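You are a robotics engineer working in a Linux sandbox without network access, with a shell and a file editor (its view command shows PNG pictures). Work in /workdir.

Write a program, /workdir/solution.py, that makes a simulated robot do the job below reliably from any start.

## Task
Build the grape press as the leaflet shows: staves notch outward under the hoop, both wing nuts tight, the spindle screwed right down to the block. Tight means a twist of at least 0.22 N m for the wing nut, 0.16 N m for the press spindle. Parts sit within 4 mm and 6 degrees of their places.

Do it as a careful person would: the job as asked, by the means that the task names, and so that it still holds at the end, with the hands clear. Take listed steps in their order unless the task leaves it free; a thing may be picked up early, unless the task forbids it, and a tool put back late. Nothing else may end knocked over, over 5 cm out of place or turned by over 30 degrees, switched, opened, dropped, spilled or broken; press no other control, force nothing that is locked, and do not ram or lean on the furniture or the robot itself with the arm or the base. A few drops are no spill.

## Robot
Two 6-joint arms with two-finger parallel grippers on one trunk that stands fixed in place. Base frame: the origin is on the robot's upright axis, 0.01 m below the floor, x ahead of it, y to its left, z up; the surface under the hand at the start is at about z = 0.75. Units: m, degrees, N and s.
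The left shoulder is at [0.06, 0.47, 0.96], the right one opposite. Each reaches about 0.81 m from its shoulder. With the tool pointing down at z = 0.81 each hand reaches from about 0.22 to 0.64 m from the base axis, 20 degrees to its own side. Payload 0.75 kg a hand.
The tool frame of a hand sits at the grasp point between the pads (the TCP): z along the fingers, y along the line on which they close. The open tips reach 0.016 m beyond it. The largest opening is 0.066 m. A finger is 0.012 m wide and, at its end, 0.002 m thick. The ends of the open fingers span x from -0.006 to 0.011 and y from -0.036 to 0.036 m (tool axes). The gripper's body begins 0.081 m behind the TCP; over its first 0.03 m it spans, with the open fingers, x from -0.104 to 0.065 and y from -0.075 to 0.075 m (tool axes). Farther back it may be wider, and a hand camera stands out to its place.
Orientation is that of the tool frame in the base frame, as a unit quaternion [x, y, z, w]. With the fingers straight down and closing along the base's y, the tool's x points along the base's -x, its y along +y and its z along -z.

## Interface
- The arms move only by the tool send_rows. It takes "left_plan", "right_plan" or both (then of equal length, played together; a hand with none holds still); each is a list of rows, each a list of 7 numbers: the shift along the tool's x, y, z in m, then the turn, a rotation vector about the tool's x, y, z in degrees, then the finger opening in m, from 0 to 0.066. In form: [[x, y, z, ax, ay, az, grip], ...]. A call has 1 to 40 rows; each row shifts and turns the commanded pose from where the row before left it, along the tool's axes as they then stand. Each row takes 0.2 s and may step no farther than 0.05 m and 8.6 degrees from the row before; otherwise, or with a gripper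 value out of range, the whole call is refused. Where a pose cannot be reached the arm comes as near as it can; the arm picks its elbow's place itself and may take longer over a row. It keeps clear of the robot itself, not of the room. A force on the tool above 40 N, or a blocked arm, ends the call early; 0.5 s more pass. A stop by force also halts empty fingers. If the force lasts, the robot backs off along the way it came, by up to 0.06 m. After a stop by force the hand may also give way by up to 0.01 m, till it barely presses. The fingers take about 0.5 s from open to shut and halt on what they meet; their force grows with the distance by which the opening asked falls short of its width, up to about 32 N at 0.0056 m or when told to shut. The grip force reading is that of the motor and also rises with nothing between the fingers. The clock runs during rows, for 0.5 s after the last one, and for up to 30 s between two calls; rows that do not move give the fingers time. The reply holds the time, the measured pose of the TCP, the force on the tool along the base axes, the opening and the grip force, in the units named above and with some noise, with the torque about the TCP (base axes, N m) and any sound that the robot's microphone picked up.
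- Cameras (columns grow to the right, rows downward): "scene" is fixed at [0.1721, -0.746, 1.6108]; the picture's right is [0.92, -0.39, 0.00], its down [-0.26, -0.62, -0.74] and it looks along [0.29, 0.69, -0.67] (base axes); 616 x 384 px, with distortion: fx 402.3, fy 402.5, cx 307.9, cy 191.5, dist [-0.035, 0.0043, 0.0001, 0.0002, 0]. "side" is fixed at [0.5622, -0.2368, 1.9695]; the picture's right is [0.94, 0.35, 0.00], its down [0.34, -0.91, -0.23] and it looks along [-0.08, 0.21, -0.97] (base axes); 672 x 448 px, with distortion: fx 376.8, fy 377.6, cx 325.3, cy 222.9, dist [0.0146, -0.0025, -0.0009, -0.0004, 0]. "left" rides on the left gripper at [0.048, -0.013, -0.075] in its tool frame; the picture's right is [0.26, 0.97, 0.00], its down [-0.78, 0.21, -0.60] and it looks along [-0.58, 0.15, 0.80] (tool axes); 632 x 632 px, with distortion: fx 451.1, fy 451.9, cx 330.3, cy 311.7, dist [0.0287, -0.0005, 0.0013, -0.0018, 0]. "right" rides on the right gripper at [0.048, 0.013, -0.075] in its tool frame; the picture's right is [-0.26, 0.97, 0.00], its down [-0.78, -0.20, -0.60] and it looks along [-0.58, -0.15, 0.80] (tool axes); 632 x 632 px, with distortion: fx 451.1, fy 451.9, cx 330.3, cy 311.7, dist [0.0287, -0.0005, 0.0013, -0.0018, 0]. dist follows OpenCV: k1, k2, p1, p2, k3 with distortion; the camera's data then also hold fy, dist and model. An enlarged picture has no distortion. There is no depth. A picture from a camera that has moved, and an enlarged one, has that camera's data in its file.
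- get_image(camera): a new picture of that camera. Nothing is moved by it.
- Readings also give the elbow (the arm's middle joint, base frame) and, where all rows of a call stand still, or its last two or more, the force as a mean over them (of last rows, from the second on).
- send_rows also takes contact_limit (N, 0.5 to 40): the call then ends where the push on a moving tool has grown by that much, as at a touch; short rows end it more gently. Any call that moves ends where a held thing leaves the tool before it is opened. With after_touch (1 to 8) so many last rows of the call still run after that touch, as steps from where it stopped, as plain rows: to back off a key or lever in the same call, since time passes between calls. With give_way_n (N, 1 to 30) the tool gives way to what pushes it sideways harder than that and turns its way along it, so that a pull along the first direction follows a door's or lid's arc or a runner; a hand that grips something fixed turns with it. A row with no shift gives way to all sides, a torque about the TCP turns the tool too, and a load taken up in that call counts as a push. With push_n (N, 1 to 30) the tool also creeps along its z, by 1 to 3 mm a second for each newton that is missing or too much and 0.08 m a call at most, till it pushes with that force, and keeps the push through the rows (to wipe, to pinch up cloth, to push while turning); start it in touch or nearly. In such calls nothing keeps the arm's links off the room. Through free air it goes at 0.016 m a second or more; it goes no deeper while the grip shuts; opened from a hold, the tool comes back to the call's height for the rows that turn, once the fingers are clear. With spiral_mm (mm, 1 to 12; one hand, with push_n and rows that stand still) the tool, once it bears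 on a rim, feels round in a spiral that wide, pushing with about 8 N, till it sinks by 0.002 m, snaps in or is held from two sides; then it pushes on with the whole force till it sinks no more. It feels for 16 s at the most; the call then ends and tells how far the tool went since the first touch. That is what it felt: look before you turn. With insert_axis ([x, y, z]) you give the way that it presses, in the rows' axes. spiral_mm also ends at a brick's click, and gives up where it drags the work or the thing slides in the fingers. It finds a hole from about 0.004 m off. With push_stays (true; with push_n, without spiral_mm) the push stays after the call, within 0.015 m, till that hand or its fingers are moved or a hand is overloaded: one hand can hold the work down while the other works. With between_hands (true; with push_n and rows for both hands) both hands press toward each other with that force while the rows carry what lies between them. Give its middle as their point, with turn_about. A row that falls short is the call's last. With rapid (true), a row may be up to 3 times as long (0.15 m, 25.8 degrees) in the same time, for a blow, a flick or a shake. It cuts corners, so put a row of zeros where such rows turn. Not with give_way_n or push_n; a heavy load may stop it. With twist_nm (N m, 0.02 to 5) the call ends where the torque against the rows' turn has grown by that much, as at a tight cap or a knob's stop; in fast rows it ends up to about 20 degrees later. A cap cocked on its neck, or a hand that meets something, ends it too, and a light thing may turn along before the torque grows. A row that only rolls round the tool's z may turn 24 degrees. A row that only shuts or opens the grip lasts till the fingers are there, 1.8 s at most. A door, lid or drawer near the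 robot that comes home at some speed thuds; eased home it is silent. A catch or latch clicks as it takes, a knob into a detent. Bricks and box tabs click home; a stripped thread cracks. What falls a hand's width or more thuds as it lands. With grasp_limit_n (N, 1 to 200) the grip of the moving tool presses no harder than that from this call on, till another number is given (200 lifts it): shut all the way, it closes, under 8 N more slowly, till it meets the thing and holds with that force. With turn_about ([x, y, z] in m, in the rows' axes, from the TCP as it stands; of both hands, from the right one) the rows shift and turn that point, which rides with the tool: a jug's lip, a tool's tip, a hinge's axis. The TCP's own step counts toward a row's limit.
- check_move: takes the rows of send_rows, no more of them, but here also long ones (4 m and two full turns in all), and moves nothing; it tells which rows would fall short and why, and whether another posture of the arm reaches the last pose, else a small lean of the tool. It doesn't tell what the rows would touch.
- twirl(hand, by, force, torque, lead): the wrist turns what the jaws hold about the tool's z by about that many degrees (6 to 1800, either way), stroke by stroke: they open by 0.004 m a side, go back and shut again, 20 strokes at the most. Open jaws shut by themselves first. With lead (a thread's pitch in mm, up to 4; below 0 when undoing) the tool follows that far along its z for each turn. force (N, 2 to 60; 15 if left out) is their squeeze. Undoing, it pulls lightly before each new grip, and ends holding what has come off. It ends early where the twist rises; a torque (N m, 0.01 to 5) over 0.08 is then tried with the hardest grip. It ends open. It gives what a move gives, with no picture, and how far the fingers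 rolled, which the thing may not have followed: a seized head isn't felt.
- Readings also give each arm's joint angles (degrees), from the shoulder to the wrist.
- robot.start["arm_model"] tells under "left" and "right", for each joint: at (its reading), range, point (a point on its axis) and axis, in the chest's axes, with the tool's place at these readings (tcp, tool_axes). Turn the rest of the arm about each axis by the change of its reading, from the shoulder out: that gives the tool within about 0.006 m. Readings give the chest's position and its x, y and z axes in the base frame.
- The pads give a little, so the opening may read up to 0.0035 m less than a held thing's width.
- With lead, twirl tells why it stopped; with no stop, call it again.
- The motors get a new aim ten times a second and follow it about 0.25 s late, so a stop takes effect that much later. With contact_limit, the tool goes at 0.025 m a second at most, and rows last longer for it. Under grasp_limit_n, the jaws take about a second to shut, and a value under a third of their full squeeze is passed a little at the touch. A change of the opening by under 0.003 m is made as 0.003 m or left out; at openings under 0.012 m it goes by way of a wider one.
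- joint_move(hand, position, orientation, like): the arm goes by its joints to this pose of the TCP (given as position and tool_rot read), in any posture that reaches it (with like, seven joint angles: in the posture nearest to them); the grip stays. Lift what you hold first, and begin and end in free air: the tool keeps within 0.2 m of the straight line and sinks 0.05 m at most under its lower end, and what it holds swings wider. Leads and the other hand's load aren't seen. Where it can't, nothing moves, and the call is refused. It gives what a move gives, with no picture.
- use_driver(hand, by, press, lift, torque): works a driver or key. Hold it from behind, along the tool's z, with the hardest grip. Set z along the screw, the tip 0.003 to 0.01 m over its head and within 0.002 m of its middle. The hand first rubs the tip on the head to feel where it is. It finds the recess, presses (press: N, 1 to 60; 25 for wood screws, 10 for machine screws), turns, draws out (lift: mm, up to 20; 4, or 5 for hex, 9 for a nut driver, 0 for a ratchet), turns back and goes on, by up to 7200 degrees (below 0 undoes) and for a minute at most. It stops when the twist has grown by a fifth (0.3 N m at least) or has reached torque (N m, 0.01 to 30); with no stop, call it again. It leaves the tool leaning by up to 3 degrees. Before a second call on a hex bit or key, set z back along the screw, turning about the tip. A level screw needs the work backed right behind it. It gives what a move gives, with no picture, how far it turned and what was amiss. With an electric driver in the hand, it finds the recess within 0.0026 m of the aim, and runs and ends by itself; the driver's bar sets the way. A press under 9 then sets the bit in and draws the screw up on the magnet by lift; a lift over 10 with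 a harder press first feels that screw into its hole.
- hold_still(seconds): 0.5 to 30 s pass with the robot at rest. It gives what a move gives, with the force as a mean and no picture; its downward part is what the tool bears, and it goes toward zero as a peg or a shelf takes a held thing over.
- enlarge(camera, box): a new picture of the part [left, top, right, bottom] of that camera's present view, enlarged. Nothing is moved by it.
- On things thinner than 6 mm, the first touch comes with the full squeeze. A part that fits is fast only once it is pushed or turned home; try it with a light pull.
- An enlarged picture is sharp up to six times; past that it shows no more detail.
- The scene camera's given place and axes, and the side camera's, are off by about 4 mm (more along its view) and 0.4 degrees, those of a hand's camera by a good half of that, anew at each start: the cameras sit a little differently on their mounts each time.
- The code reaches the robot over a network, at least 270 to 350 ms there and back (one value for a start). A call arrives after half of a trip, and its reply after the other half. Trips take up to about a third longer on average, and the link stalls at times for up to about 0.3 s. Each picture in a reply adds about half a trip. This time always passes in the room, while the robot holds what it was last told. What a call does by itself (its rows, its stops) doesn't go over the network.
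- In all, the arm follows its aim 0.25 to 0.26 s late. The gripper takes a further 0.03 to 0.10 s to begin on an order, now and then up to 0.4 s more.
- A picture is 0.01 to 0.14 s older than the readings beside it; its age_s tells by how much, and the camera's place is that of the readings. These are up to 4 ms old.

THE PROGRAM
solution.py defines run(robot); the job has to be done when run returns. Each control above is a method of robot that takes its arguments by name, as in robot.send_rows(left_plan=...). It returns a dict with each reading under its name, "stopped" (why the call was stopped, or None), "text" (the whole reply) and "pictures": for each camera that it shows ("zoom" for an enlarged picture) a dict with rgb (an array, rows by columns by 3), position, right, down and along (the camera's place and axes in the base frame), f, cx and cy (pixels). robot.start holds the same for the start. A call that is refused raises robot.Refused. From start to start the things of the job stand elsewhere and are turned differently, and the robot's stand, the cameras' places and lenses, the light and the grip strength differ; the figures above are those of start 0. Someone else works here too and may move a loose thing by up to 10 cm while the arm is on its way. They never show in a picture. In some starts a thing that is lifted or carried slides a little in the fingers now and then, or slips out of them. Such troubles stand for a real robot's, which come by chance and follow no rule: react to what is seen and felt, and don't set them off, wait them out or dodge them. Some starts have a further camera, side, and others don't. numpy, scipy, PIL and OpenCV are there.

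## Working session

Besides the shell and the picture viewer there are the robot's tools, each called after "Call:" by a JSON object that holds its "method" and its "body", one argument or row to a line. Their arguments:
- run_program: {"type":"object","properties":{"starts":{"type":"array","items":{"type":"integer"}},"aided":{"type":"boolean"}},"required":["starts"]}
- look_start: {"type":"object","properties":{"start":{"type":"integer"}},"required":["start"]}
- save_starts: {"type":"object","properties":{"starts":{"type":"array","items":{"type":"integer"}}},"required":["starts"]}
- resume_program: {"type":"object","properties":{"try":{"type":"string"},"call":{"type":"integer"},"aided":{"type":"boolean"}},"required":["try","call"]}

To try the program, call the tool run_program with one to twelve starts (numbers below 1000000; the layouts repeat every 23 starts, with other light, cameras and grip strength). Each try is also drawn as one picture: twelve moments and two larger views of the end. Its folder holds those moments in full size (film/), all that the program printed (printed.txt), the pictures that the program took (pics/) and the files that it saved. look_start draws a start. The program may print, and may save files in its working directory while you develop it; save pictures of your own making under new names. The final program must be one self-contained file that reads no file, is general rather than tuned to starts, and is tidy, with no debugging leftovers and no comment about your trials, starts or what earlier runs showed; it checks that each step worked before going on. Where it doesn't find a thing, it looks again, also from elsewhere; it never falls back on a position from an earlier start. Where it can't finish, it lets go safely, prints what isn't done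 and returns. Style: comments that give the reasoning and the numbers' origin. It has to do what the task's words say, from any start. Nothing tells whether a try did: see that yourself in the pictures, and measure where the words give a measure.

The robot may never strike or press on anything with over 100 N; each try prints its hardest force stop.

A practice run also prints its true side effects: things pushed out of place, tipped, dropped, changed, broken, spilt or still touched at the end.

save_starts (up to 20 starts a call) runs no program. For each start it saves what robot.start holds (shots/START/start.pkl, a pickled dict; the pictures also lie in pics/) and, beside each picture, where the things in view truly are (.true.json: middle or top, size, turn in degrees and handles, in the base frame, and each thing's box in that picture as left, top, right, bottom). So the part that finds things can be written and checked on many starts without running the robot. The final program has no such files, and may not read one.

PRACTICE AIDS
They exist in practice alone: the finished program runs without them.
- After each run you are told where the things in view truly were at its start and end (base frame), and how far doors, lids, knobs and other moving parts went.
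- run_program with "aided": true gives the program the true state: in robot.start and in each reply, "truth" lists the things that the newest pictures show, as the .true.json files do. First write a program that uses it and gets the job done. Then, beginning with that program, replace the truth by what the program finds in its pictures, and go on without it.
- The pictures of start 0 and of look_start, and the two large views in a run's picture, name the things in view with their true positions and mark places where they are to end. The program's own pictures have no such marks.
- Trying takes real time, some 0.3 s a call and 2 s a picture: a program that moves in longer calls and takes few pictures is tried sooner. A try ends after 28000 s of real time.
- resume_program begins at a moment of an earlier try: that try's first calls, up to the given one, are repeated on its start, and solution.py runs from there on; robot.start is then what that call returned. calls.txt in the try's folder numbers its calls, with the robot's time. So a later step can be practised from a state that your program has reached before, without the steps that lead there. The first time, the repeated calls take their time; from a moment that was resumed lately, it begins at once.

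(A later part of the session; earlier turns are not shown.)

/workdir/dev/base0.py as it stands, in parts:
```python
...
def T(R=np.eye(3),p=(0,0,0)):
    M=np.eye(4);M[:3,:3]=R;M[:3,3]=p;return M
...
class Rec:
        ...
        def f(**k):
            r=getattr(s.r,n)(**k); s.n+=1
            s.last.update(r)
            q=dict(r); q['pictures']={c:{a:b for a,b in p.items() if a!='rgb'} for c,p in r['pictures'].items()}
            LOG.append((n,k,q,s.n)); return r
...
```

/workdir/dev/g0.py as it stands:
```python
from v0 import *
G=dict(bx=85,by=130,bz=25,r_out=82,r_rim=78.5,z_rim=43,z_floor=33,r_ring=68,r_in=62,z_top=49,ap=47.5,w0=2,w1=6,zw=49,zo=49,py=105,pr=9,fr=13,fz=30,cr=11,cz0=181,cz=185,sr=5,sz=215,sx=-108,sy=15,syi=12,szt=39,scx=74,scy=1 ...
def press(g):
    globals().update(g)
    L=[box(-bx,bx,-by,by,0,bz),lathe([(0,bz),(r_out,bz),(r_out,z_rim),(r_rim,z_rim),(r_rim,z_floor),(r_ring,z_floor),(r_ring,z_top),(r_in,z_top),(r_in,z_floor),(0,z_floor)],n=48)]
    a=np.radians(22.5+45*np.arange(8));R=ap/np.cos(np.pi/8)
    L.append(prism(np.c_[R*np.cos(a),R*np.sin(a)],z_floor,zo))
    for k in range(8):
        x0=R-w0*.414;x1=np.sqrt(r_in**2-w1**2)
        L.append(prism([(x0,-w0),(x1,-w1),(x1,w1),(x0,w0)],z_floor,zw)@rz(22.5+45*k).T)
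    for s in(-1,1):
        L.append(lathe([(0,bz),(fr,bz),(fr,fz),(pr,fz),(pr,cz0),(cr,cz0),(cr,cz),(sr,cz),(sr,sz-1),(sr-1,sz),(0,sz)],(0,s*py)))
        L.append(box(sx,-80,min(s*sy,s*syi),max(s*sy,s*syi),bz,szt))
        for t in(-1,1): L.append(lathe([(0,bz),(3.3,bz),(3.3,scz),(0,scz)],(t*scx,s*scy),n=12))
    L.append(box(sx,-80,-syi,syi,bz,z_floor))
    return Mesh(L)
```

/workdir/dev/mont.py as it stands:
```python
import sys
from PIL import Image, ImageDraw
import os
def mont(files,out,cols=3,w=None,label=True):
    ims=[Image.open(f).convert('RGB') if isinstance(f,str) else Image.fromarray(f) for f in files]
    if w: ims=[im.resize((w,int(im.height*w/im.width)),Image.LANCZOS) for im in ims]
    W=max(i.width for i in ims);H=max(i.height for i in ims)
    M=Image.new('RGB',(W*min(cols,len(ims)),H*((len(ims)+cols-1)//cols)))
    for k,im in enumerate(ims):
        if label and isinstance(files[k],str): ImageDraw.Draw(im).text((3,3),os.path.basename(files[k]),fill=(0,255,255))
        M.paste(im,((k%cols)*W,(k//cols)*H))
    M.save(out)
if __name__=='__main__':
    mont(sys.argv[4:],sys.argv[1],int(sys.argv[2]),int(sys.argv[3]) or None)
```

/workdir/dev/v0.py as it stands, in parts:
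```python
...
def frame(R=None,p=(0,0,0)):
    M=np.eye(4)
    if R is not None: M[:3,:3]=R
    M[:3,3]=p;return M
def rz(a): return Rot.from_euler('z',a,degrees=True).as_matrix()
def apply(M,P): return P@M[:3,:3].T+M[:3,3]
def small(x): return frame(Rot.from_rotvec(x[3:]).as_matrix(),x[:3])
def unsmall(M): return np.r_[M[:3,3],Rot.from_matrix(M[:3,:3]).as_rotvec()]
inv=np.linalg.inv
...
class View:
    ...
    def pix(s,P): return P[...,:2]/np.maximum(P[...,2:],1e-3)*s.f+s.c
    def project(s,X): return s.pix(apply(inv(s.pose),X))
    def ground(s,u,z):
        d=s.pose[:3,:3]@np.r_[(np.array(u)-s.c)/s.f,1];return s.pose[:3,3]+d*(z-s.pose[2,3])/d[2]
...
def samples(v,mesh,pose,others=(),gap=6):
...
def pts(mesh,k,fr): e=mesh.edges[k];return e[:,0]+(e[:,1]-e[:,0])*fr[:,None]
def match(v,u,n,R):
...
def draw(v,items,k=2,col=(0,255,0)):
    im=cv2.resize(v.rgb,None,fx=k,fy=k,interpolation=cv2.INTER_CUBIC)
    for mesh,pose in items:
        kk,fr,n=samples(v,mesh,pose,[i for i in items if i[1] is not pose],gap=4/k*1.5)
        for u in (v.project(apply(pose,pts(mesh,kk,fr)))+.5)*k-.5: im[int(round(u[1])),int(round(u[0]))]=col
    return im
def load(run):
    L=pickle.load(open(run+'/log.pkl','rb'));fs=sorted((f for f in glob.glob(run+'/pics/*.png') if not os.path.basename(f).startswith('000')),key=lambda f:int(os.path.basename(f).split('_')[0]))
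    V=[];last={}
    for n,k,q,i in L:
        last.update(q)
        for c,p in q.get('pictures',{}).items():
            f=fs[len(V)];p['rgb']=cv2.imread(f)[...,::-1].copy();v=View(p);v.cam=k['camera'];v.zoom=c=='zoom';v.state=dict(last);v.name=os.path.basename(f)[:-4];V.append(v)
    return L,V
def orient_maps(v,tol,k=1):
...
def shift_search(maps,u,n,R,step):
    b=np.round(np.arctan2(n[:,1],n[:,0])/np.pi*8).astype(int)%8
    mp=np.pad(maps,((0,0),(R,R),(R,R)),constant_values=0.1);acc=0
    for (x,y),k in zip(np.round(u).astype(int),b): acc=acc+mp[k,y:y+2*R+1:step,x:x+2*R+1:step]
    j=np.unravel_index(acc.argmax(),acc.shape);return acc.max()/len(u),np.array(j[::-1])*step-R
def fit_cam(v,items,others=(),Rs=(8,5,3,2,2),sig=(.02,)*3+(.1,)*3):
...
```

View /tmp/m.png

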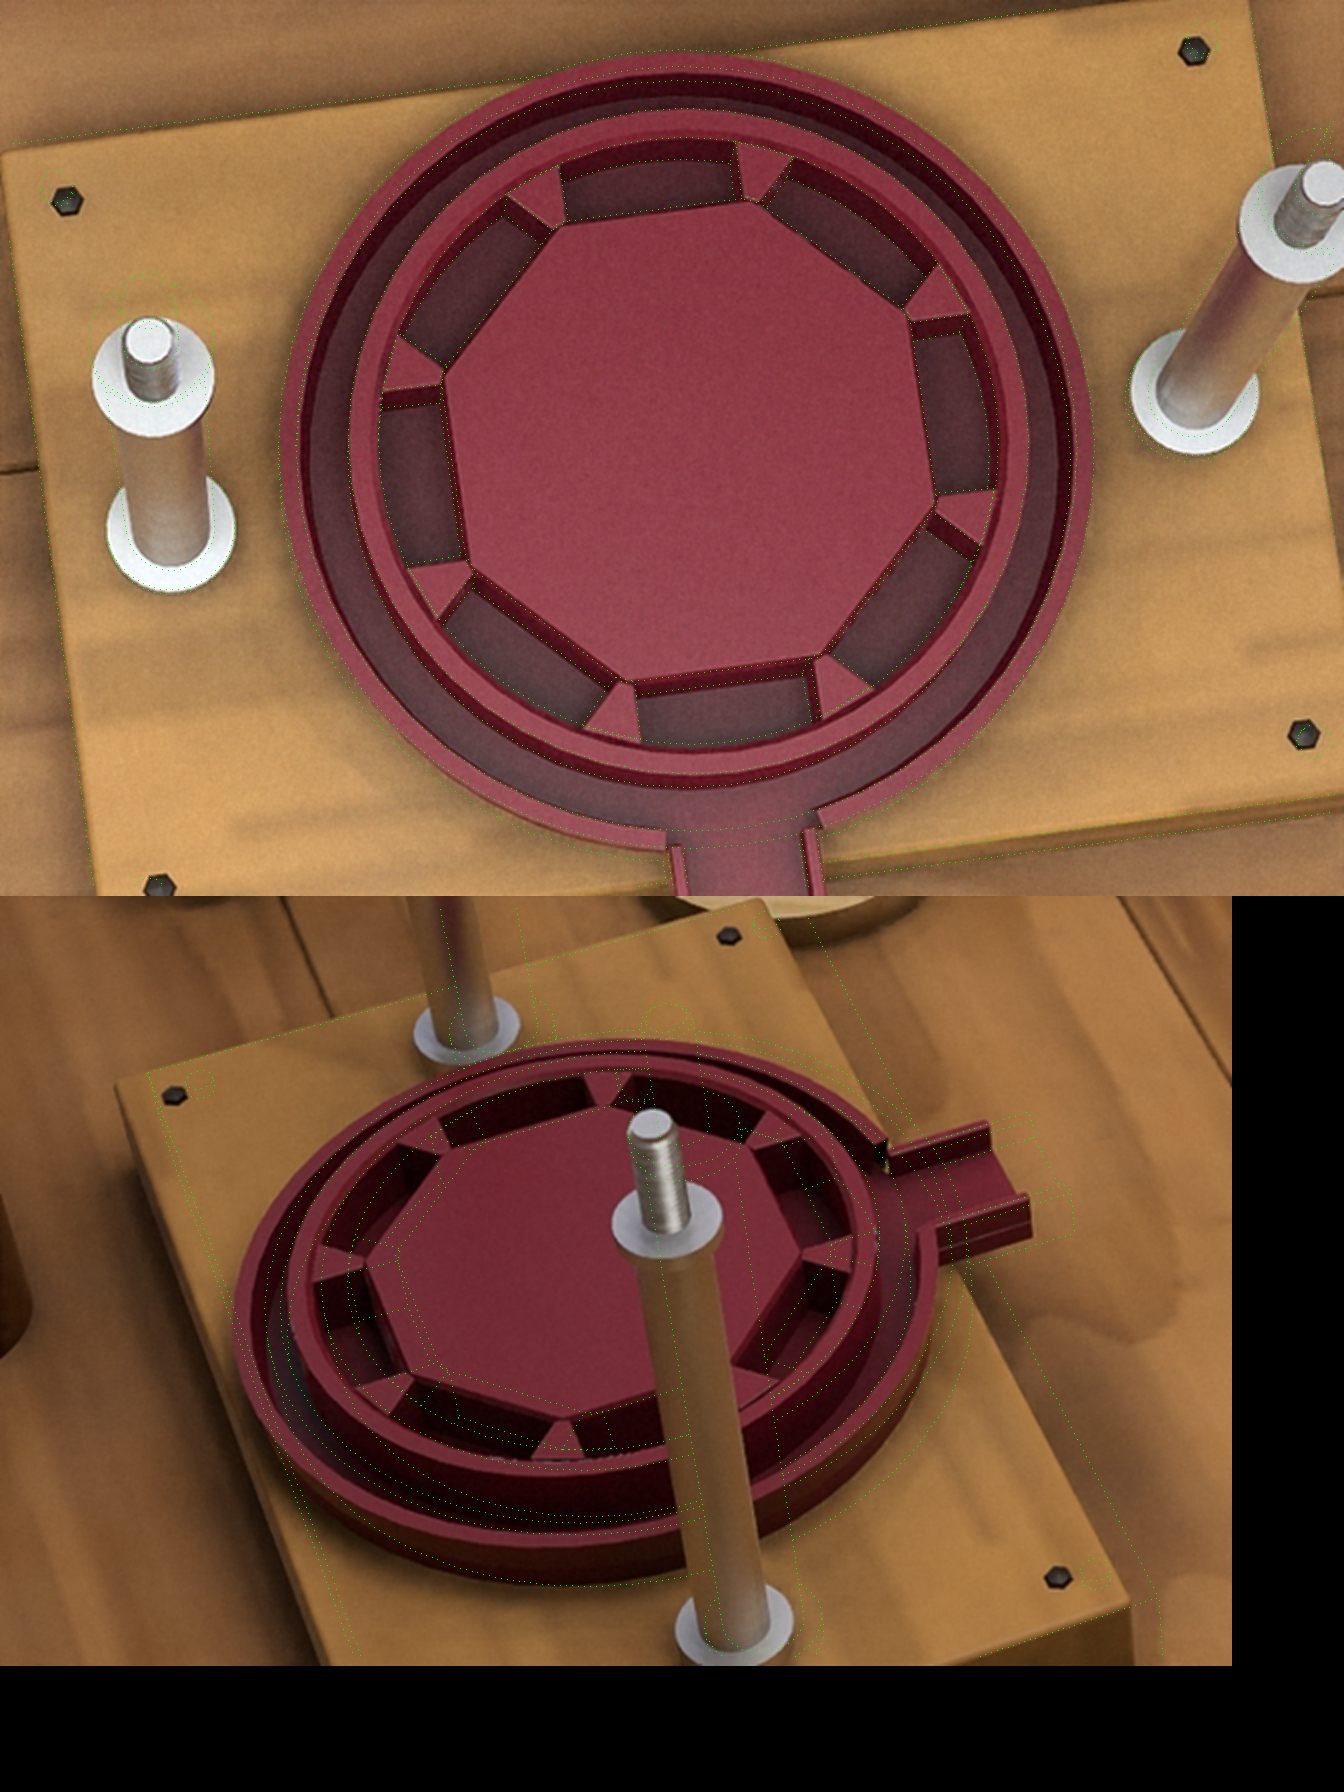

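```bash
cd /workdir && cat >> dev/v0.py <<'E'
def coarse_cam(v,items,R=60,rolls=(-4,-2,0,2,4),zs=(0,),tol=2):
    maps=orient_maps(v,tol);X=[];N=[]
    for mesh,pose in items:
        k,fr,n=samples(v,mesh,pose,[i for i in items if i[1] is not pose],gap=12);X.append(apply(pose,pts(mesh,k,fr)));N.append(n)
    X=np.concatenate(X);n=np.concatenate(N);best=(-1,)
    for a in rolls:
      for z in zs:
        p=v.pose@frame(rz(a),[0,0,z]);u=v.pix(apply(inv(p),X));ok=((u>0)&(u<v.size-1)).all(1)
        s,d=shift_search(maps,u[ok],n[ok],R,2)
        if s>best[0]: best=(s,u+d)
    u=best[1]
    for it in range(3):
        u0=v.project(X);J=np.stack([(v.pix(apply(inv(v.pose@small(e*1e-5)),X))-u0).ravel()/1e-5 for e in np.eye(6)],1)
        x=np.linalg.solve(J.T@J/len(X)+np.diag(1/np.array([.01]*3+[.05]*3)**2),J.T@(u-u0).ravel()/len(X));v.pose=v.pose@small(x)
    return best[0]
def fit_geo(obs,build,G,free,Rs=(8,6,4,3,2,2,2),sig=(.01,)*3+(.1,)*3):
    """obs: list of (view,pose)"""
    for R in Rs:
        m=build(G);dm=[build({**G,k:G[k]+0.01}) for k in free];H=np.eye(len(free))*1.0;b=np.zeros(len(free));sc=[]
        for v,pose in obs:
            sc.append(fit_cam(v,[(m,pose)],Rs=(R,),sig=sig))
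            k,fr,n=samples(v,m,pose,gap=3);X=apply(pose,pts(m,k,fr));u=v.project(X);off,w=match(v,u,n,R);w=w/(1+(off/(R*.3))**2)
            Jc=np.stack([((v.pix(apply(inv(v.pose@small(e*1e-5)),X))-u)*n).sum(1)/1e-5 for e in np.eye(6)],1)
            Jg=np.stack([((v.project(apply(pose,pts(d,k,fr)))-u)*n).sum(1)/0.01 for d in dm],1)
            A=inv(Jc.T@(Jc*w[:,None])+np.diag(1/np.array(sig)**2));B=Jg.T@(Jc*w[:,None])
            H+=Jg.T@(Jg*w[:,None])-B@A@B.T;b+=Jg.T@(w*off)-B@A@Jc.T@(w*off)
        for k,x in zip(free,np.linalg.solve(H,b)): G[k]+=x*1.3
    print({k:round(float(x),2) for k,x in G.items()},np.round(sc,2));return sc
E
cat > /tmp/t.py <<'E'
import sys;sys.path.insert(0,'/workdir/dev')
from g0 import *
from mont import mont
import time
G.update(cr=11.5,cz0=156,cz=160,sz=191,r_out=82,r_rim=78,z_rim=40,sr=4.7)
obs=[];runs={}
for s,zt in((13,.748),(22,.743)):
    L,V=load(f'/workdir/runs/008_start{s}');v=V[3];m=press(G)
    c=v.ground(v.size/2,0.785);best=(0,)
    maps=orient_maps(v,2)
    for yaw in range(-10,11,2):
        P=frame(rz(yaw),[*c[:2],zt]);k,fr,n=samples(v,m,P,gap=12);X=apply(P,pts(m,k,fr));sc,d=shift_search(maps,v.project(X),n,30,1)
        if sc>best[0]: best=(sc,frame(rz(yaw),v.ground(v.project(P[:3,3])+d,zt)))
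    P=best[1];print(best[0]);runs[s]=(P,V)
    for i,v in enumerate(V):
        if v.cam in('left','right') or i in(2,3,15,16):
            if v.cam in('left','right'): v.mask=cv2.dilate((v.rgb.max(2).astype(int)-v.rgb.min(2)<25).astype(np.uint8)&(v.rgb.max(2)<70),np.ones((7,7)))>0
            t=time.time();s1=coarse_cam(v,[(m,P)]);s1=coarse_cam(v,[(m,P)],R=10,rolls=(-1,0,1),zs=(-.008,0,.008));s2=fit_cam(v,[(m,P)])
            if s2>.2: obs.append((v,P))
            else: print(v.name,s1,s2)
fit_geo(obs,press,G,[k for k in G if k not in('py','bz')],Rs=(8,6,5,4,3,3,2,2,2))
pickle.dump((G,{s:(P,[(v.name,v.cam,v.pose,v.read,v.state) for v in V]) for s,(P,V) in runs.items()}),open('/workdir/dev/fit1.pkl','wb'))
mont([draw(v,[(press(G),P)],1.5) for v,P in [obs[4],obs[7]]],'/tmp/m.png',2)
E
time python3 /tmp/t.py
```

```text
0.7898381Traceback (most recent call last):
  File "/tmp/t.py", line 18, in <module>
    t=time.time();s1=coarse_cam(v,[(m,P)]);s1=coarse_cam(v,[(m,P)],R=10,rolls=(-1,0,1),zs=(-.008,0,.008));s2=fit_cam(v,[(m,P)])
                     ~~~~~~~~~~^^^^^^^^^^^
  File "/workdir/dev/v0.py", line 135, in coarse_cam
    s,d=shift_search(maps,u[ok],n[ok],R,2)
        ~~~~~~~~~~~~^^^^^^^^^^^^^^^^^^^^^^
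  File "/workdir/dev/v0.py", line 111, in shift_search
    j=np.unravel_index(acc.argmax(),acc.shape);return acc.max()/len(u),np.array(j[::-1])*step-R
                       ^^^^^^^^^^
AttributeError: 'int' object has no attribute 'argmax'

real	0m2.626s
user	0m3.132s
sys	0m0.471s
```

View /tmp/m.png

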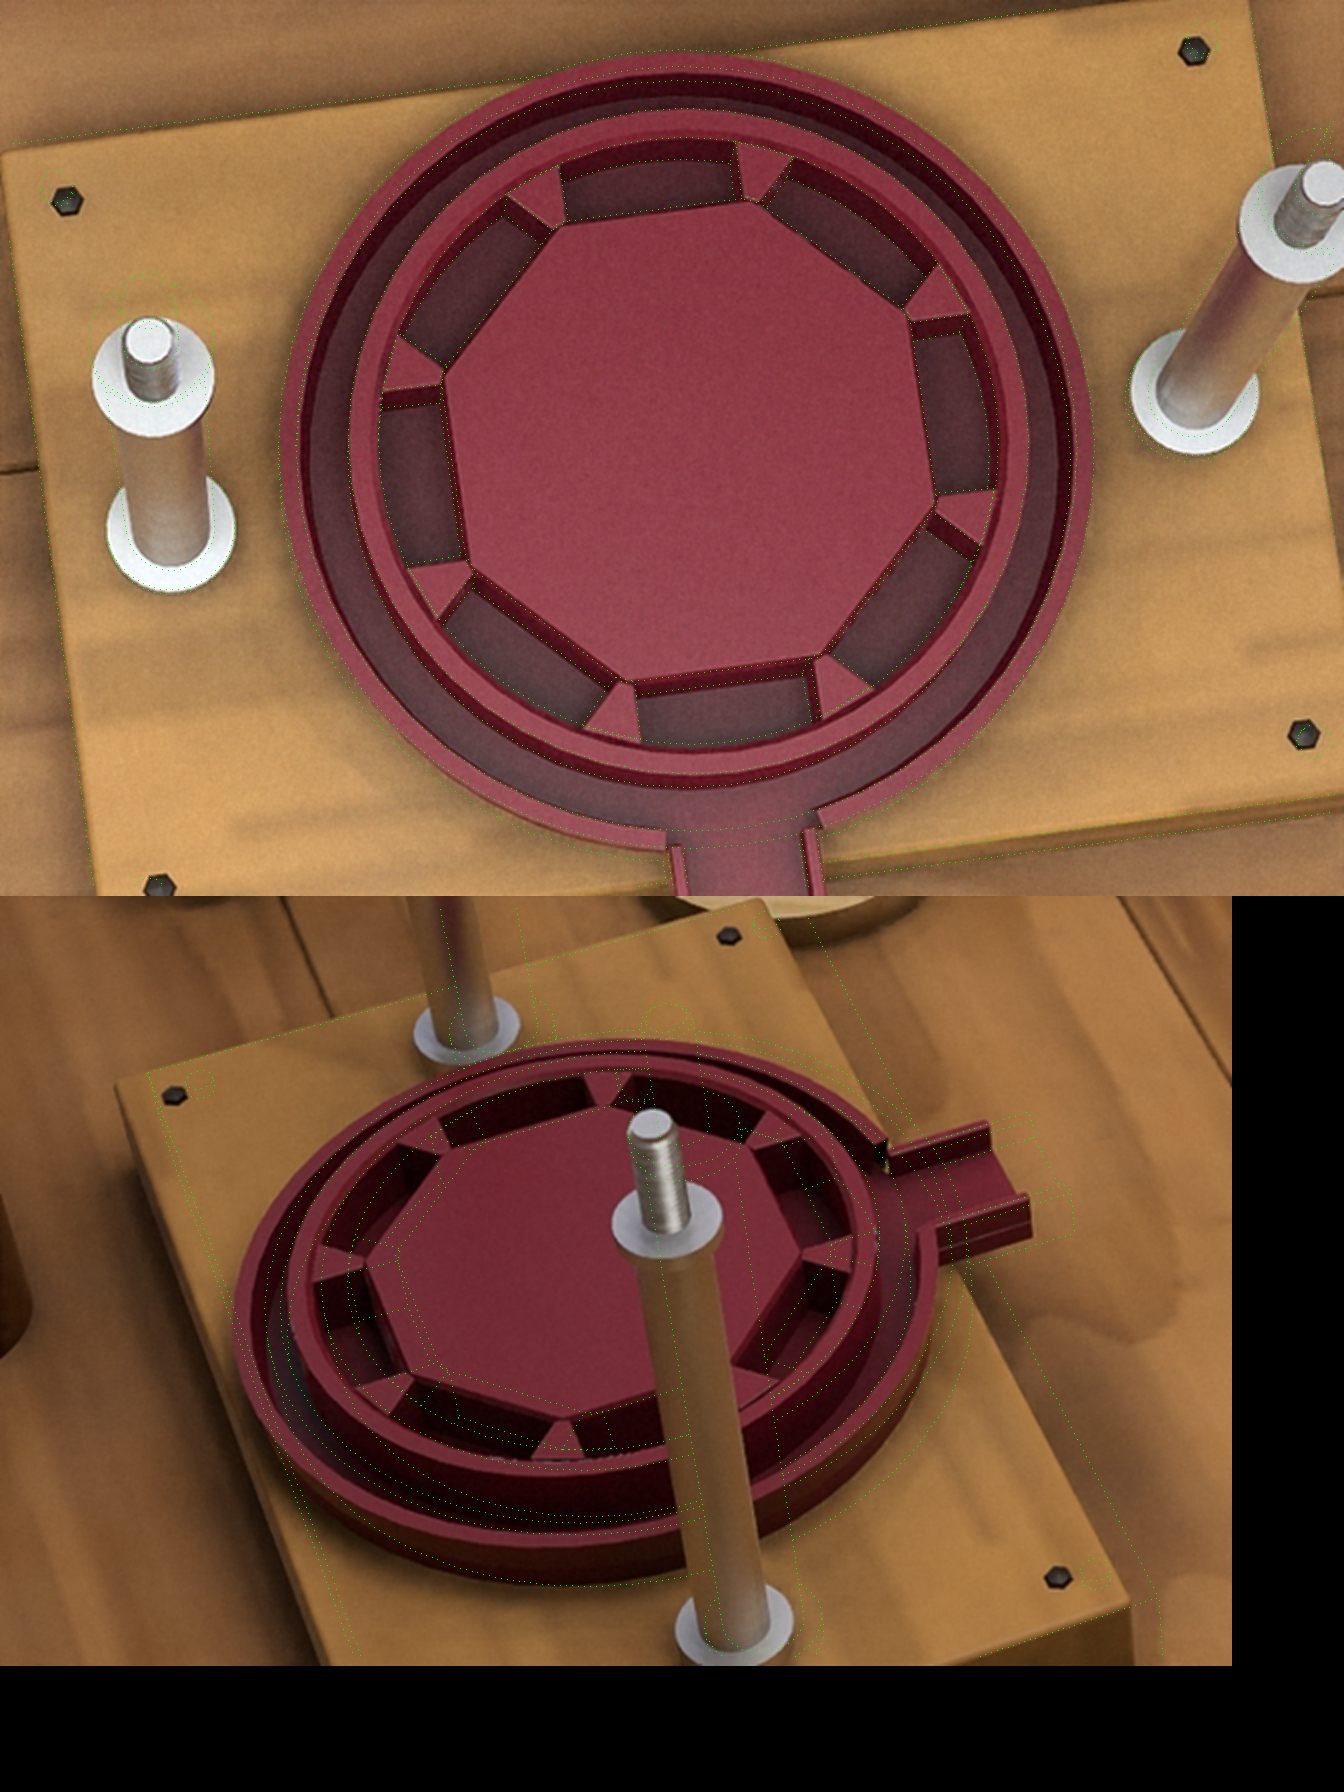

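```bash
cd /workdir && rm /tmp/m.png; sed -i 's/    for a in rolls:/    for a in ((0,) if v.zoom else rolls):/' dev/v0.py && export OMP_NUM_THREADS=1 && time python3 /tmp/t.py
```

```text
0.7898381Traceback (most recent call last):
  File "/tmp/t.py", line 18, in <module>
    t=time.time();s1=coarse_cam(v,[(m,P)]);s1=coarse_cam(v,[(m,P)],R=10,rolls=(-1,0,1),zs=(-.008,0,.008));s2=fit_cam(v,[(m,P)])
                     ~~~~~~~~~~^^^^^^^^^^^
  File "/workdir/dev/v0.py", line 135, in coarse_cam
    s,d=shift_search(maps,u[ok],n[ok],R,2)
        ~~~~~~~~~~~~^^^^^^^^^^^^^^^^^^^^^^
  File "/workdir/dev/v0.py", line 111, in shift_search
    j=np.unravel_index(acc.argmax(),acc.shape);return acc.max()/len(u),np.array(j[::-1])*step-R
                       ^^^^^^^^^^
AttributeError: 'int' object has no attribute 'argmax'

real	0m2.441s
user	0m2.125s
sys	0m0.410s
```

```bash
cd /workdir && sed -i 's/            t=time.time();s1=/            print(v.name,v.cam,v.project(P[:3,3]),end=";");s1=/' /tmp/t.py && python3 /tmp/t.py 2>&1 | head -3
```

```text
0.7898381
006_zoom side [329.848 253.523];007_zoom side [337.469 244.953];020_zoom scene [318.989 246.851];021_zoom scene [-397.385 -367.465];Traceback (most recent call last):
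  File "/tmp/t.py", line 18, in <module>
```

```bash
cd /workdir && sed -i 's/print(v.name,v.cam,v.project(P\[:3,3\]),end=";");//; s/i in(2,3,15,16)/i in(2,3,14,15)/' /tmp/t.py && export OMP_NUM_THREADS=1 && time python3 /tmp/t.py 2>&1
```

```text
0.7898381
0.75352746
{'bx': 84.79, 'by': 129.78, 'bz': 25.0, 'r_out': 81.89, 'r_rim': 77.68, 'z_rim': 41.9, 'z_floor': 32.1, 'r_ring': 68.0, 'r_in': 62.16, 'z_top': 49.6, 'ap': 47.13, 'w0': 1.46, 'w1': 6.33, 'zw': 49.34, 'zo': 50.11, 'py': 105.0, 'pr': 7.9, 'fr': 13.04, 'fz': 31.99, 'cr': 11.09, 'cz0': 157.36, 'cz': 161.26, 'sr': 4.83, 'sz': 188.41, 'sx': -104.66, 'sy': 13.73, 'syi': 13.15, 'szt': 37.25, 'scx': 72.24, 'scy': 117.3, 'scz': 26.12} [0.79 0.75 0.76 0.75 0.7  0.61 0.62 0.67 0.73 0.71 0.72 0.71 0.65 0.74 0.72 0.76 0.68 0.76 0.71 0.71 0.76 0.77 0.76 0.7  0.41 0.75 0.66 0.65 0.59 0.6  0.62 0.59 0.68 0.68 0.65 0.56 0.64 0.58 0.51
 0.7  0.66 0.3  0.73 0.57 0.61 0.63 0.65 0.64 0.75 0.69 0.78 0.72 0.62 0.59 0.6  0.64 0.68 0.68 0.69 0.65 0.62 0.7  0.68 0.74 0.64 0.7  0.63 0.67 0.74 0.7  0.71 0.67 0.65 0.72 0.63 0.59 0.6  0.61
 0.69 0.72 0.64 0.67 0.63 0.71 0.64 0.69 0.62 0.74 0.6  0.64 0.69 0.72 0.75 0.72 0.4  0.74]
real	0m37.983s
user	0m36.422s
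sys	0m1.744s
```

```bash
cd /workdir && cat > dev/kin.py <<'E'
from v0 import *
def rot(ax,a): return Rot.from_rotvec(np.array(ax,float)*a).as_matrix()
def fk(side,q,full=False):
    """q radians, 6 joints"""
    M=frame(p=[0.06,0.47*side,0.96]);F=[]
    for off,ax,a in zip([(0,0,0),(0,0,0),(0.05955,0,0.3),(0,0,0.2),(0,0,0.1),(0,0,0.1047)],[(0,0,-side),(0,1,0),(0,1,0),(0,0,-side),(0,1,0),(0,0,-side)],q):
        M=M@frame(rot(ax,a),off);F.append((M[:3,3],M[:3,:3]@ax,M))
    M=M@frame(p=[0,0,0.095])
    return (M,F) if full else M
def qof(st,h): return np.radians(np.delete(st[h+'_joint angles'],2))
def tof(st,h): return frame(Rot.from_quat(st[h+'_tool_rot']).as_matrix(),st[h+'_position'])
E
cat > /tmp/t2.py <<'E'
import sys;sys.path.insert(0,'/workdir/dev')
from kin import *
np.set_printoptions(precision=1)
G,R=pickle.load(open('/workdir/dev/fit1.pkl','rb'))
K=np.r_[[1000]*3,[57.3]*3]
for s in (13,):
  for h,side in(('left',1),('right',-1)):
    for n,c,pose,read,st in R[s][1]:
        if c!=h: continue
        T=tof(st,h);q=qof(st,h);X=inv(T)@read;Tt=pose@inv(X)
        e=unsmall(inv(T)@Tt)*K
        print(n,np.degrees(q).round().astype(int),'tool',e,'w',T[:3,:3]@e[:3],T[:3,:3]@e[3:],'fk',np.abs(unsmall(inv(T)@fk(side,q))*K).max().round(1))
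E
python3 /tmp/t2.py
```

```text
042_left [56 41 44 -4 87 23] tool [ 0.2 -5.9  4.4 -3.4  0.3  5.1] w [-2.8 -5.2 -4.4] [ 3.7 -2.  -4.5] fk 0.4
046_left [ 69  37  47 -20  88  60] tool [ 2.8 -6.5  1.7 -2.7 -1.8  5.3] w [-2.9 -6.  -2.9] [ 4.1 -2.2 -4. ] fk 0.4
049_left [ 34  -2 107  26  52 -52] tool [ 2.9 -6.1  7.8 -0.3  2.6  6.6] w [-5.6 -3.4 -8.1] [ 3.5 -2.9 -5.5] fk 0.3
051_left [ 49 -28 126   6  45 -10] tool [ 3.7 -3.5  7.1 -1.5  1.7  7. ] w [-2.1 -3.1 -7.8] [ 4.4 -3.5 -4.6] fk 0.5
054_left [56 44 37 -7 86 28] tool [ 1.5 -6.1  4.3 -3.3 -0.   5.2] w [-3.3 -5.1 -4.6] [ 3.9 -2.1 -4.3] fk 0.5
058_left [ 47  24  64   5  76 -15] tool [-0.3 -4.8  6.1 -2.4  2.   5.7] w [-3.4 -4.  -5.7] [ 3.6 -2.5 -4.8] fk 0.2
061_left [57 40 37 -4 92 18] tool [ 0.1 -6.3  4.8 -3.4  0.6  4.9] w [-3.2 -5.4 -4.8] [ 3.7 -2.2 -4.1] fk 0.2
063_left [ 47  26  61   8  80 -30] tool [-0.9 -4.   6.7 -1.8  2.7  5.5] w [-3.3 -3.5 -6.1] [ 3.2 -2.5 -4.9] fk 0.3
066_left [ 69   5 102 -27  49  49] tool [ 1.1 -7.3  3.4 -2.4 -0.6  6.8] w [-3.2 -6.5 -3.6] [ 4.6 -3.6 -4.4] fk 0.4
070_left [52  9 83  0 64  0] tool [ 1.2 -5.1  5.6 -2.6  1.3  6.2] w [-3.3 -4.  -5.6] [ 4.  -2.9 -4.7] fk 0.5
073_left [ 62  38  42 -12  85  39] tool [ 1.8 -6.   3.7 -3.1 -0.7  5.4] w [-2.8 -5.3 -4.1] [ 4.1 -2.3 -4.1] fk 0.2
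078_left [ 69  -5 110 137 -48  67] tool [ 3.5 11.3  1.8 -0.6  2.3  6.9] w [ -1.2 -11.8   1. ] [ 3.2 -3.8 -5.3] fk 0.2
081_left [ 88  11 112 110 -68 118] tool [-1.1 15.4 -3.4 -2.6  2.2  6.1] w [ -5.3 -14.8   0.6] [ 3.9 -2.7 -5.2] fk 0.1
085_left [ 49  14  79 175 -60   9] tool [6.9 5.1 4.5 1.8 1.1 6.5] w [ 2.8 -9.3 -0.8] [ 2.8 -3.8 -4.9] fk 0.2
088_left [ 41  30  54   9  71 161] tool [ 0.8  3.8  7.3  1.5 -2.   5.9] w [-1.2 -5.4 -6.1] [ 3.8 -2.4 -4.6] fk 0.2
090_left [ 20   2 120  74  41  80] tool [-3.5  9.9  9.3 -2.4 -1.6  6.6] w [-7.3 -9.  -7.8] [ 2.8 -3.3 -5.7] fk 0.3
093_left [ 51  11  87 169 -48  18] tool [5.7 7.3 4.3 1.1 1.3 6.9] w [  1.3 -10.2  -0.3] [ 3.1 -4.  -5. ] fk 0.3
098_left [ 32  -4 118  47  23 122] tool [-4.   9.7  7.7 -1.3 -1.5  7.2] w [-5.7 -8.8 -7.8] [ 4.1 -3.  -5.5] fk 0.5
100_left [ 52   3  98 169 -42  17] tool [5.7 7.2 4.3 0.9 1.2 7. ] w [  0.9 -10.1   0. ] [ 3.1 -4.1 -5. ] fk 0.3
103_left [ 74  -1 128  95 -40 111] tool [-0.7 15.   0.8 -2.3  1.5  7.1] w [ -6.3 -13.6  -1.4] [ 3.9 -3.4 -5.6] fk 0.4
105_left [ 39  29  62   9  64 160] tool [-7.9 -3.7  5.7 -0.5  0.5  5.9] w [ 0.6  5.8 -8.7] [ 0.8 -2.1 -5.5] fk 0.3
110_left [ 64   7  96 141 -54  64] tool [ 3.1 11.8  0.7 -0.4  2.5  6.8] w [ -0.7 -12.2   1.3] [ 3.4 -3.5 -5.3] fk 0.5
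116_right [ 44  39  45   5  89 -33] tool [ 3.   3.   7.2  1.9  0.8 -4.3] w [-3.4 -1.1 -7.6] [-1.4 -2.3  3.9] fk 0.3
121_right [ 61  36  41 -11  93  44] tool [ 2.7 -1.   4.4  0.9 -1.5 -4.1] w [-1.2 -1.4 -4.9] [-1.4 -1.9  3.8] fk 0.6
123_right [ 66  31  59 -15  80  50] tool [ 3.4  0.5  3.8  0.6 -1.9 -4.6] w [-2.1 -0.4 -4.7] [-1.4 -2.2  4.2] fk 0.4
126_right [ 48  -7 122   7  30 -11] tool [ 4.   5.   3.5  0.9 -0.3 -5.9] w [-4.7  2.  -5.2] [-2.3 -3.5  4.3] fk 0.3
128_right [54 33 58 -9 78 39] tool [ 2.8 -0.4  4.8  1.1 -1.4 -4.7] w [-1.4 -0.8 -5.3] [-1.7 -2.   4.3] fk 0.4
133_right [ 64   0 107 -21  47  39] tool [ 2.5  4.3  2.1  0.7 -1.2 -5.4] w [-3.2  2.9 -3.2] [-2.1 -2.9  4.3] fk 0.2
135_right [ 49  45  35   2  97 -33] tool [ 1.9  3.6  7.2  1.8  0.9 -4. ] w [-3.8 -0.8 -7.3] [-1.2 -1.9  3.9] fk 0.2
137_right [ 44  19  82   5  63 -15] tool [ 4.   2.5  6.   1.8  0.1 -5.1] w [-3.3 -0.4 -6.8] [-1.8 -2.7  4.4] fk 0.4
140_right [ 40  16  81   7  69 -26] tool [ 4.5  2.2  6.7  1.9  0.5 -5. ] w [-3.2 -1.3 -7.6] [-1.7 -2.6  4.3] fk 0.5
144_right [ 88   9  90 -37  72  80] tool [-0.   1.9 -1.2 -0.8 -1.5 -4.6] w [-1.2  1.7  0.9] [-1.7 -2.   4.2] fk 0.6
146_right [ 54  -3 101   0  58   0] tool [ 3.3  2.4  4.6  1.6 -0.4 -5.2] w [-2.7  0.4 -5.6] [-1.8 -3.1  4.1] fk 0.3
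151_right [  43   29   53   -3   79 -171] tool [-6.9  0.9  4.6 -1.8  0.9 -4.7] w [-3.6 -3.5 -6.6] [-2.2 -2.6  3.8] fk 0.5
154_right [ 37  33  47  12  83 144] tool [-7.2 -2.   6.4 -1.8 -0.8 -4.5] w [-3.3 -3.7 -8.5] [-1.7 -2.9  3.6] fk 0.3
158_right [ 43   7 104 174 -36  10] tool [-9.1 -1.3  3.1 -1.  -0.1 -5.8] w [-5.5 -2.6 -7.6] [-3.2 -2.4  4.3] fk 0.2
161_right [ 16   7 115  69  43  82] tool [-11.5  -6.1   3.8   0.1  -1.4  -5.9] w [ -7.3  -0.9 -11.4] [-3.  -3.8  3.6] fk 0.1
163_right [ 9 31 70 56 75 87] tool [-8.7  0.6 -6.6  0.7 -2.6 -3.4] w [  0.2 -10.5  -3.3] [-2.6 -2.2  2.6] fk 0.5
165_right [ 40 -14 121  10  26 168] tool [-7.  -2.3  1.9 -0.7  0.4 -6. ] w [-4.  -0.8 -6.4] [-3.1 -3.7  3.5] fk 0.5
170_right [ 36  35  45   9  84 153] tool [-7.  -0.9  5.9 -1.9 -0.5 -4.5] w [-3.  -3.9 -7.8] [-1.9 -2.7  3.7] fk 0.4
172_right [ 26  30  74  35  61 112] tool [-9.7 -4.1  7.3 -0.9 -1.4 -5.3] w [ -5.1  -2.8 -11.4] [-1.8 -3.6  3.9] fk 0.5
174_right [ 24  27  66  28  69 124] tool [-9.4 -2.9  6.4 -1.3 -1.4 -5.1] w [ -4.4  -3.4 -10.3] [-2.2 -3.4  3.7] fk 0.2
176_right [  53   23   69  -16   70 -139] tool [-5.1  1.2  3.  -1.   1.6 -4.8] w [-3.  -2.2 -4.8] [-2.3 -2.2  4.1] fk 0.4
181_right [ 74  10 104 -51  56 -92] tool [-4.4 -3.8 -1.1  0.7  1.7 -5.1] w [-4.5  2.9 -2.5] [-2.8 -2.2  4.1] fk 0.4
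```

```bash
cd /workdir && cat > /tmp/t3.py <<'E'
import sys;sys.path.insert(0,'/workdir/dev')
from kin import *
np.set_printoptions(precision=2)
G,R=pickle.load(open('/workdir/dev/fit1.pkl','rb'))
K=np.r_[[1000]*3,[57.3]*3]
def tw(p,a,o): return np.r_[np.cross(a,p-o),a]
def basis(side,q,which):
    T,F=fk(side,q,True);p=T[:3,3];B=[];I=np.eye(3)
    if 't' in which: B+=[np.r_[e,0,0,0]/1000 for e in I]
    if 'b' in which: B+=[tw(p,e,F[0][0])/57.3 for e in I]
    if 'r' in which: B+=[tw(p,e,p)/57.3 for e in I]
    if 'j' in which: B+=[tw(p,a,o)/57.3 for o,a,_ in F]
    if 'c' in which: B+=[np.r_[e,0,0,0]/1000 for e in T[:3,:3].T]+[tw(p,e,p)/57.3 for e in T[:3,:3].T]
    ms=[(0.9,(F[1][0]+F[2][0])/2,1),(0.8,F[2][0]*.4+F[4][0]*.6,2),(0.8,apply(T,np.array([-.01,0,-.11])),5)]
    tau=[sum(m*9.81*np.cross(c-o,[0,0,-1])@a for m,c,l in ms if l>=j) for j,(o,a,_) in enumerate(F)]
    if 'g' in which: B+=[tw(p,F[j][1],F[j][0])/57.3*tau[j] for j in(1,2,3,4)]
    if 'l' in which: B+=[tw(p,F[j][1],F[j][0])/57.3*q[j] for j in range(6)]
    if 's' in which: B+=[tw(p,F[j][1],F[j][0])/57.3*f(q[j]) for j in range(6) for f in(np.sin,np.cos)]
    if 'p' in which: B+=[np.eye(6)[i]/K[i]*(p-[.4,0,1])[k]*10 for i in range(6) for k in range(3)]
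    if 'w' in which: B+=[np.eye(6)[i]/K[i]*(F[4][0]-[.4,0,1.2])[k]*10 for i in range(6) for k in range(3)]
    return np.array(B).T*K[:,None]
for s in (13,22):
  for h,side in(('left',1),('right',-1)):
    D=[]
    for n,c,pose,read,st in R[s][1]:
        if c!=h: continue
        T=tof(st,h);q=qof(st,h);X=inv(T)@read;Tt=pose@inv(X)
        e=unsmall(inv(T)@Tt)*K;D.append((q,np.r_[T[:3,:3]@e[:3],T[:3,:3]@e[3:]]))
    print(s,h,np.median([d[1] for d in D],0))
    for which in('tr','tjc','tbjc','tbjcg','trc','trjc','trjcg','tjcgl','tjcgs','trcp','trcw'):
        A=np.array([basis(side,q,which) for q,e in D]);y=np.array([e for q,e in D]);w=np.ones(len(D));W=np.array([1,1,1,4,4,4.])
        for it in range(10):
            AA=(A*W[:,None]*w[:,None,None]).reshape(-1,A.shape[2]);x=np.linalg.solve(AA.T@AA+1e-3*np.eye(A.shape[2]),AA.T@(y*W*w[:,None]).ravel())
            r=y-A@x;rr=np.linalg.norm(r*W,axis=1);w=1/np.sqrt(1+(rr/np.median(rr)/2)**4)
        print('  ',which,np.sqrt((r[w>.5]**2).mean(0)),(w>.5).sum(),x.round(1) if which in('tbjcg','trjcg') else '')
E
python3 /tmp/t3.py
```

```text
13 left [-3.04 -5.72 -4.48  3.71 -2.92 -4.91]
   tr [2.47 3.51 3.07 0.49 0.66 0.5 ] 21 
   tjc [0.51 0.56 0.76 0.11 0.11 0.1 ] 21 
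   tbjc [0.26 0.27 0.32 0.06 0.06 0.09] 21 
   tbjcg [0.27 0.28 0.32 0.06 0.05 0.08] 21 [ 2.8 -6.6 -4.5 -0.1 -0.7 -0.5  0.5  0.6  0.3 -2.5  1.  -2.   1.  -1.4 -3.3 -0.2  0.1  2.   0.  -0.   0.2  0.1]
   trc [2.42 1.95 2.6  0.39 0.5  0.49] 21 
   trjc [0.32 0.28 0.46 0.07 0.07 0.1 ] 21 
   trjcg [0.32 0.27 0.41 0.06 0.06 0.11] 21 [ 2.  -7.3 -4.9  0.5 -0.6 -0.3  0.9  0.2  0.5 -2.3  1.  -1.9  1.2 -1.3 -4.  -0.2  0.1  1.9  0.  -0.1 -0.3 -0. ]
   tjcgl [0.35 0.36 0.55 0.1  0.06 0.09] 20 
   tjcgs [0.27 0.3  0.5  0.04 0.04 0.07] 19 
   trcp [1.54 1.31 1.35 0.34 0.41 0.3 ] 21 
   trcw [1.25 1.15 1.17 0.33 0.37 0.24] 21 
13 right [-3.3  -1.   -6.53 -1.87 -2.59  3.99]
   tr [1.6  2.79 2.83 0.58 0.6  0.4 ] 22 
   tjc [0.28 0.34 0.28 0.08 0.1  0.07] 20 
   tbjc [0.28 0.34 0.22 0.06 0.07 0.06] 20 
   tbjcg [0.25 0.27 0.19 0.05 0.07 0.06] 19 [-7.9 -1.1 -4.8 -0.1  0.3  0.2  0.2 -0.1 -0.3 -2.1 -0.4 -2.  -1.2  0.7  2.5  0.   0.1 -2.  -0.   0.   0.1 -0. ]
   trc [1.24 1.21 2.2  0.34 0.28 0.3 ] 20 
   trjc [0.29 0.31 0.22 0.06 0.07 0.07] 20 
   trjcg [0.28 0.35 0.22 0.06 0.07 0.07] 20 [-7.5 -1.4 -6.3 -0.   0.3 -0.1  0.4 -0.1 -0.3 -2.2 -0.4 -2.  -1.2  0.8  2.7  0.   0.1 -2.   0.  -0.   0.2  0.1]
   tjcgl [0.26 0.21 0.27 0.04 0.05 0.05] 18 
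   tjcgs [0.26 0.2  0.26 0.04 0.05 0.05] 18 
   trcp [0.54 0.73 1.   0.13 0.19 0.13] 21 
   trcw [0.41 0.5  0.73 0.08 0.12 0.1 ] 19 
22 left [-3.1  -6.79 -3.43  0.53 -0.66  1.55]
   tr [1.73 1.11 1.21 0.36 0.36 0.3 ] 19 
   tjc [0.2  0.2  0.18 0.04 0.07 0.04] 22 
   tbjc [0.2  0.19 0.17 0.04 0.05 0.04] 22 
   tbjcg [0.21 0.2  0.17 0.04 0.05 0.03] 22 [ -8.4 -13.   -3.8   0.1   0.1   0.2  -0.2  -0.1   0.1  -1.5  -0.2   0.7   0.2   0.5  -1.    0.1  -0.   -0.7   0.    0.    0.1  -0. ]
   trc [1.36 1.1  1.23 0.18 0.11 0.15] 19 
   trjc [0.2  0.19 0.2  0.04 0.06 0.04] 22 
   trjcg [0.21 0.2  0.18 0.04 0.05 0.03] 22 [ -8.2 -12.8  -4.2  -0.    0.1   0.1  -0.5  -0.1   0.1  -1.5  -0.2   0.6   0.1   0.5  -0.9   0.1  -0.   -0.6   0.    0.    0.1  -0. ]
   tjcgl [0.21 0.18 0.19 0.03 0.05 0.02] 22 
   tjcgs [0.21 0.17 0.16 0.04 0.05 0.03] 22 
   trcp [0.5  0.49 0.6  0.09 0.1  0.09] 22 
   trcw [0.32 0.41 0.45 0.09 0.09 0.08] 22 
22 right [  3.78 -14.83  -4.32   0.63   2.82   2.18]
   tr [4.08 4.33 4.8  1.84 1.54 1.28] 19 
   tjc [0.54 0.41 0.53 0.12 0.08 0.1 ] 21 
   tbjc [0.33 0.22 0.34 0.08 0.06 0.08] 20 
   tbjcg [0.32 0.29 0.33 0.08 0.07 0.09] 21 [ 11.4 -14.2  -6.5   0.3   0.1  -0.3  -0.3  -0.1  -0.2   4.1   2.   -2.    0.8   0.8  -1.7  -0.2   0.   -2.   -0.   -0.   -0.1  -0.2]
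   trc [2.49 3.79 4.9  0.73 0.79 0.96] 20 
   trjc [0.33 0.35 0.36 0.09 0.07 0.09] 21 
   trjcg [0.33 0.34 0.35 0.09 0.07 0.09] 21 [ 12.1 -14.8  -4.8   0.5   0.2  -0.2  -0.4  -0.   -0.2   3.9   2.   -2.    0.6   0.9  -1.8  -0.2   0.   -2.   -0.    0.   -0.   -0.1]
   tjcgl [0.46 0.38 0.56 0.07 0.07 0.11] 21 
   tjcgs [0.47 0.38 0.51 0.07 0.07 0.11] 21 
   trcp [1.18 1.72 1.93 0.18 0.35 0.42] 18 
   trcw [0.84 1.29 1.4  0.17 0.34 0.33] 18 
```

```bash
cd /workdir && cat > /tmp/t4.py <<'E'
import sys;sys.path.insert(0,'/workdir/dev')
from kin import *
from g0 import press
G,R=pickle.load(open('/workdir/dev/fit1.pkl','rb'))
xs=np.arange(-130,80,1.5);ys=np.arange(-90,91,1.5);zs=np.arange(-170,25,1.5)
P=(np.stack(np.meshgrid(xs,ys,zs,indexing='ij'),-1).reshape(-1,3)/1000).astype(np.float32)
cnt=np.zeros(len(P),np.uint8)
for s in(13,22):
    L,V=load(f'/workdir/runs/008_start{s}');D=R[s][1];fx={}
    for i in(2,14):
        V[i].pose=D[i][2];fit_cam(V[i],[(press(G),R[s][0])],sig=(.004,)*3+(.01,)*3);fx[V[i].cam]=V[i].pose
    Tt=None
    for v,(n,c,pose,read,st) in zip(V,D):
        if c in('left','right'): Tt=pose@inv(read)@tof(st,c); bad=(s,n)==(13,'105_left')
        elif Tt is not None and not bad:
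            v.pose=fx[c];a=np.flatnonzero(cnt<3);u=np.round(v.project(apply(Tt,P[a]))).astype(int);ok=((u>=0)&(u<v.size)).all(1)
            rgb=v.rgb.astype(int);bg=(rgb[...,0]-rgb[...,2]>28)|(rgb.min(2)>170)
            cnt[a[ok]]+=bg[u[ok,1],u[ok,0]]
H=(cnt<3).reshape(len(xs),len(ys),len(zs));np.savez('/workdir/dev/hull.npz',H=H,xs=xs,ys=ys,zs=zs)
ims=[]
for ax,(a,b) in((1,(xs,zs)),(0,(ys,zs)),(2,(xs,ys))):
    d=H.sum(ax).T;im=cv2.resize(np.uint8(np.where(d>0,np.clip(200-d*4,30,255),255)),None,fx=4.5,fy=4.5,interpolation=0);im=cv2.cvtColor(im,8)
    for t in range(-160,100,20):
        p=int((t-a[0]+.75)*3);cv2.line(im,(p,0),(p,999),(0,0,255) if t==0 else (255,150,0));cv2.putText(im,str(t),(p,12),0,.4,(0,0,255))
        p=int((t-b[0]+.75)*3);cv2.line(im,(0,p),(999,p),(0,0,255) if t==0 else (255,150,0));cv2.putText(im,str(t),(0,p),0,.4,(0,0,255))
    ims.append(np.pad(im,((0,600-im.shape[0]),(0,5),(0,0))))
cv2.imwrite('/tmp/m.png',np.hstack(ims))
for z in(14,8,0,-10,-20,-30,-40,-50,-60,-70):
    k=np.argmin(abs(zs-z));S=H[:,:,k]&(ys>25)[None]&(abs(xs)<45)[:,None]
    if S.any(): print(z,xs[S.any(1)][[0,-1]],ys[S.any(0)][[0,-1]])
E
python3 /tmp/t4.py
```

```text
8 [0.5 6.5] [34.5 36. ]
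0 [-4.   9.5] [36.  40.5]
-10 [-11.5  12.5] [36. 45.]
-20 [-16.   15.5] [37.5 49.5]
-30 [-19.  20.] [37.5 54. ]
-40 [-22.  23.] [37.5 58.5]
-50 [-25.  26.] [37.5 61.5]
-60 [-26.5  24.5] [37.5 61.5]
-70 [-22.  23.] [31.5 67.5]
```

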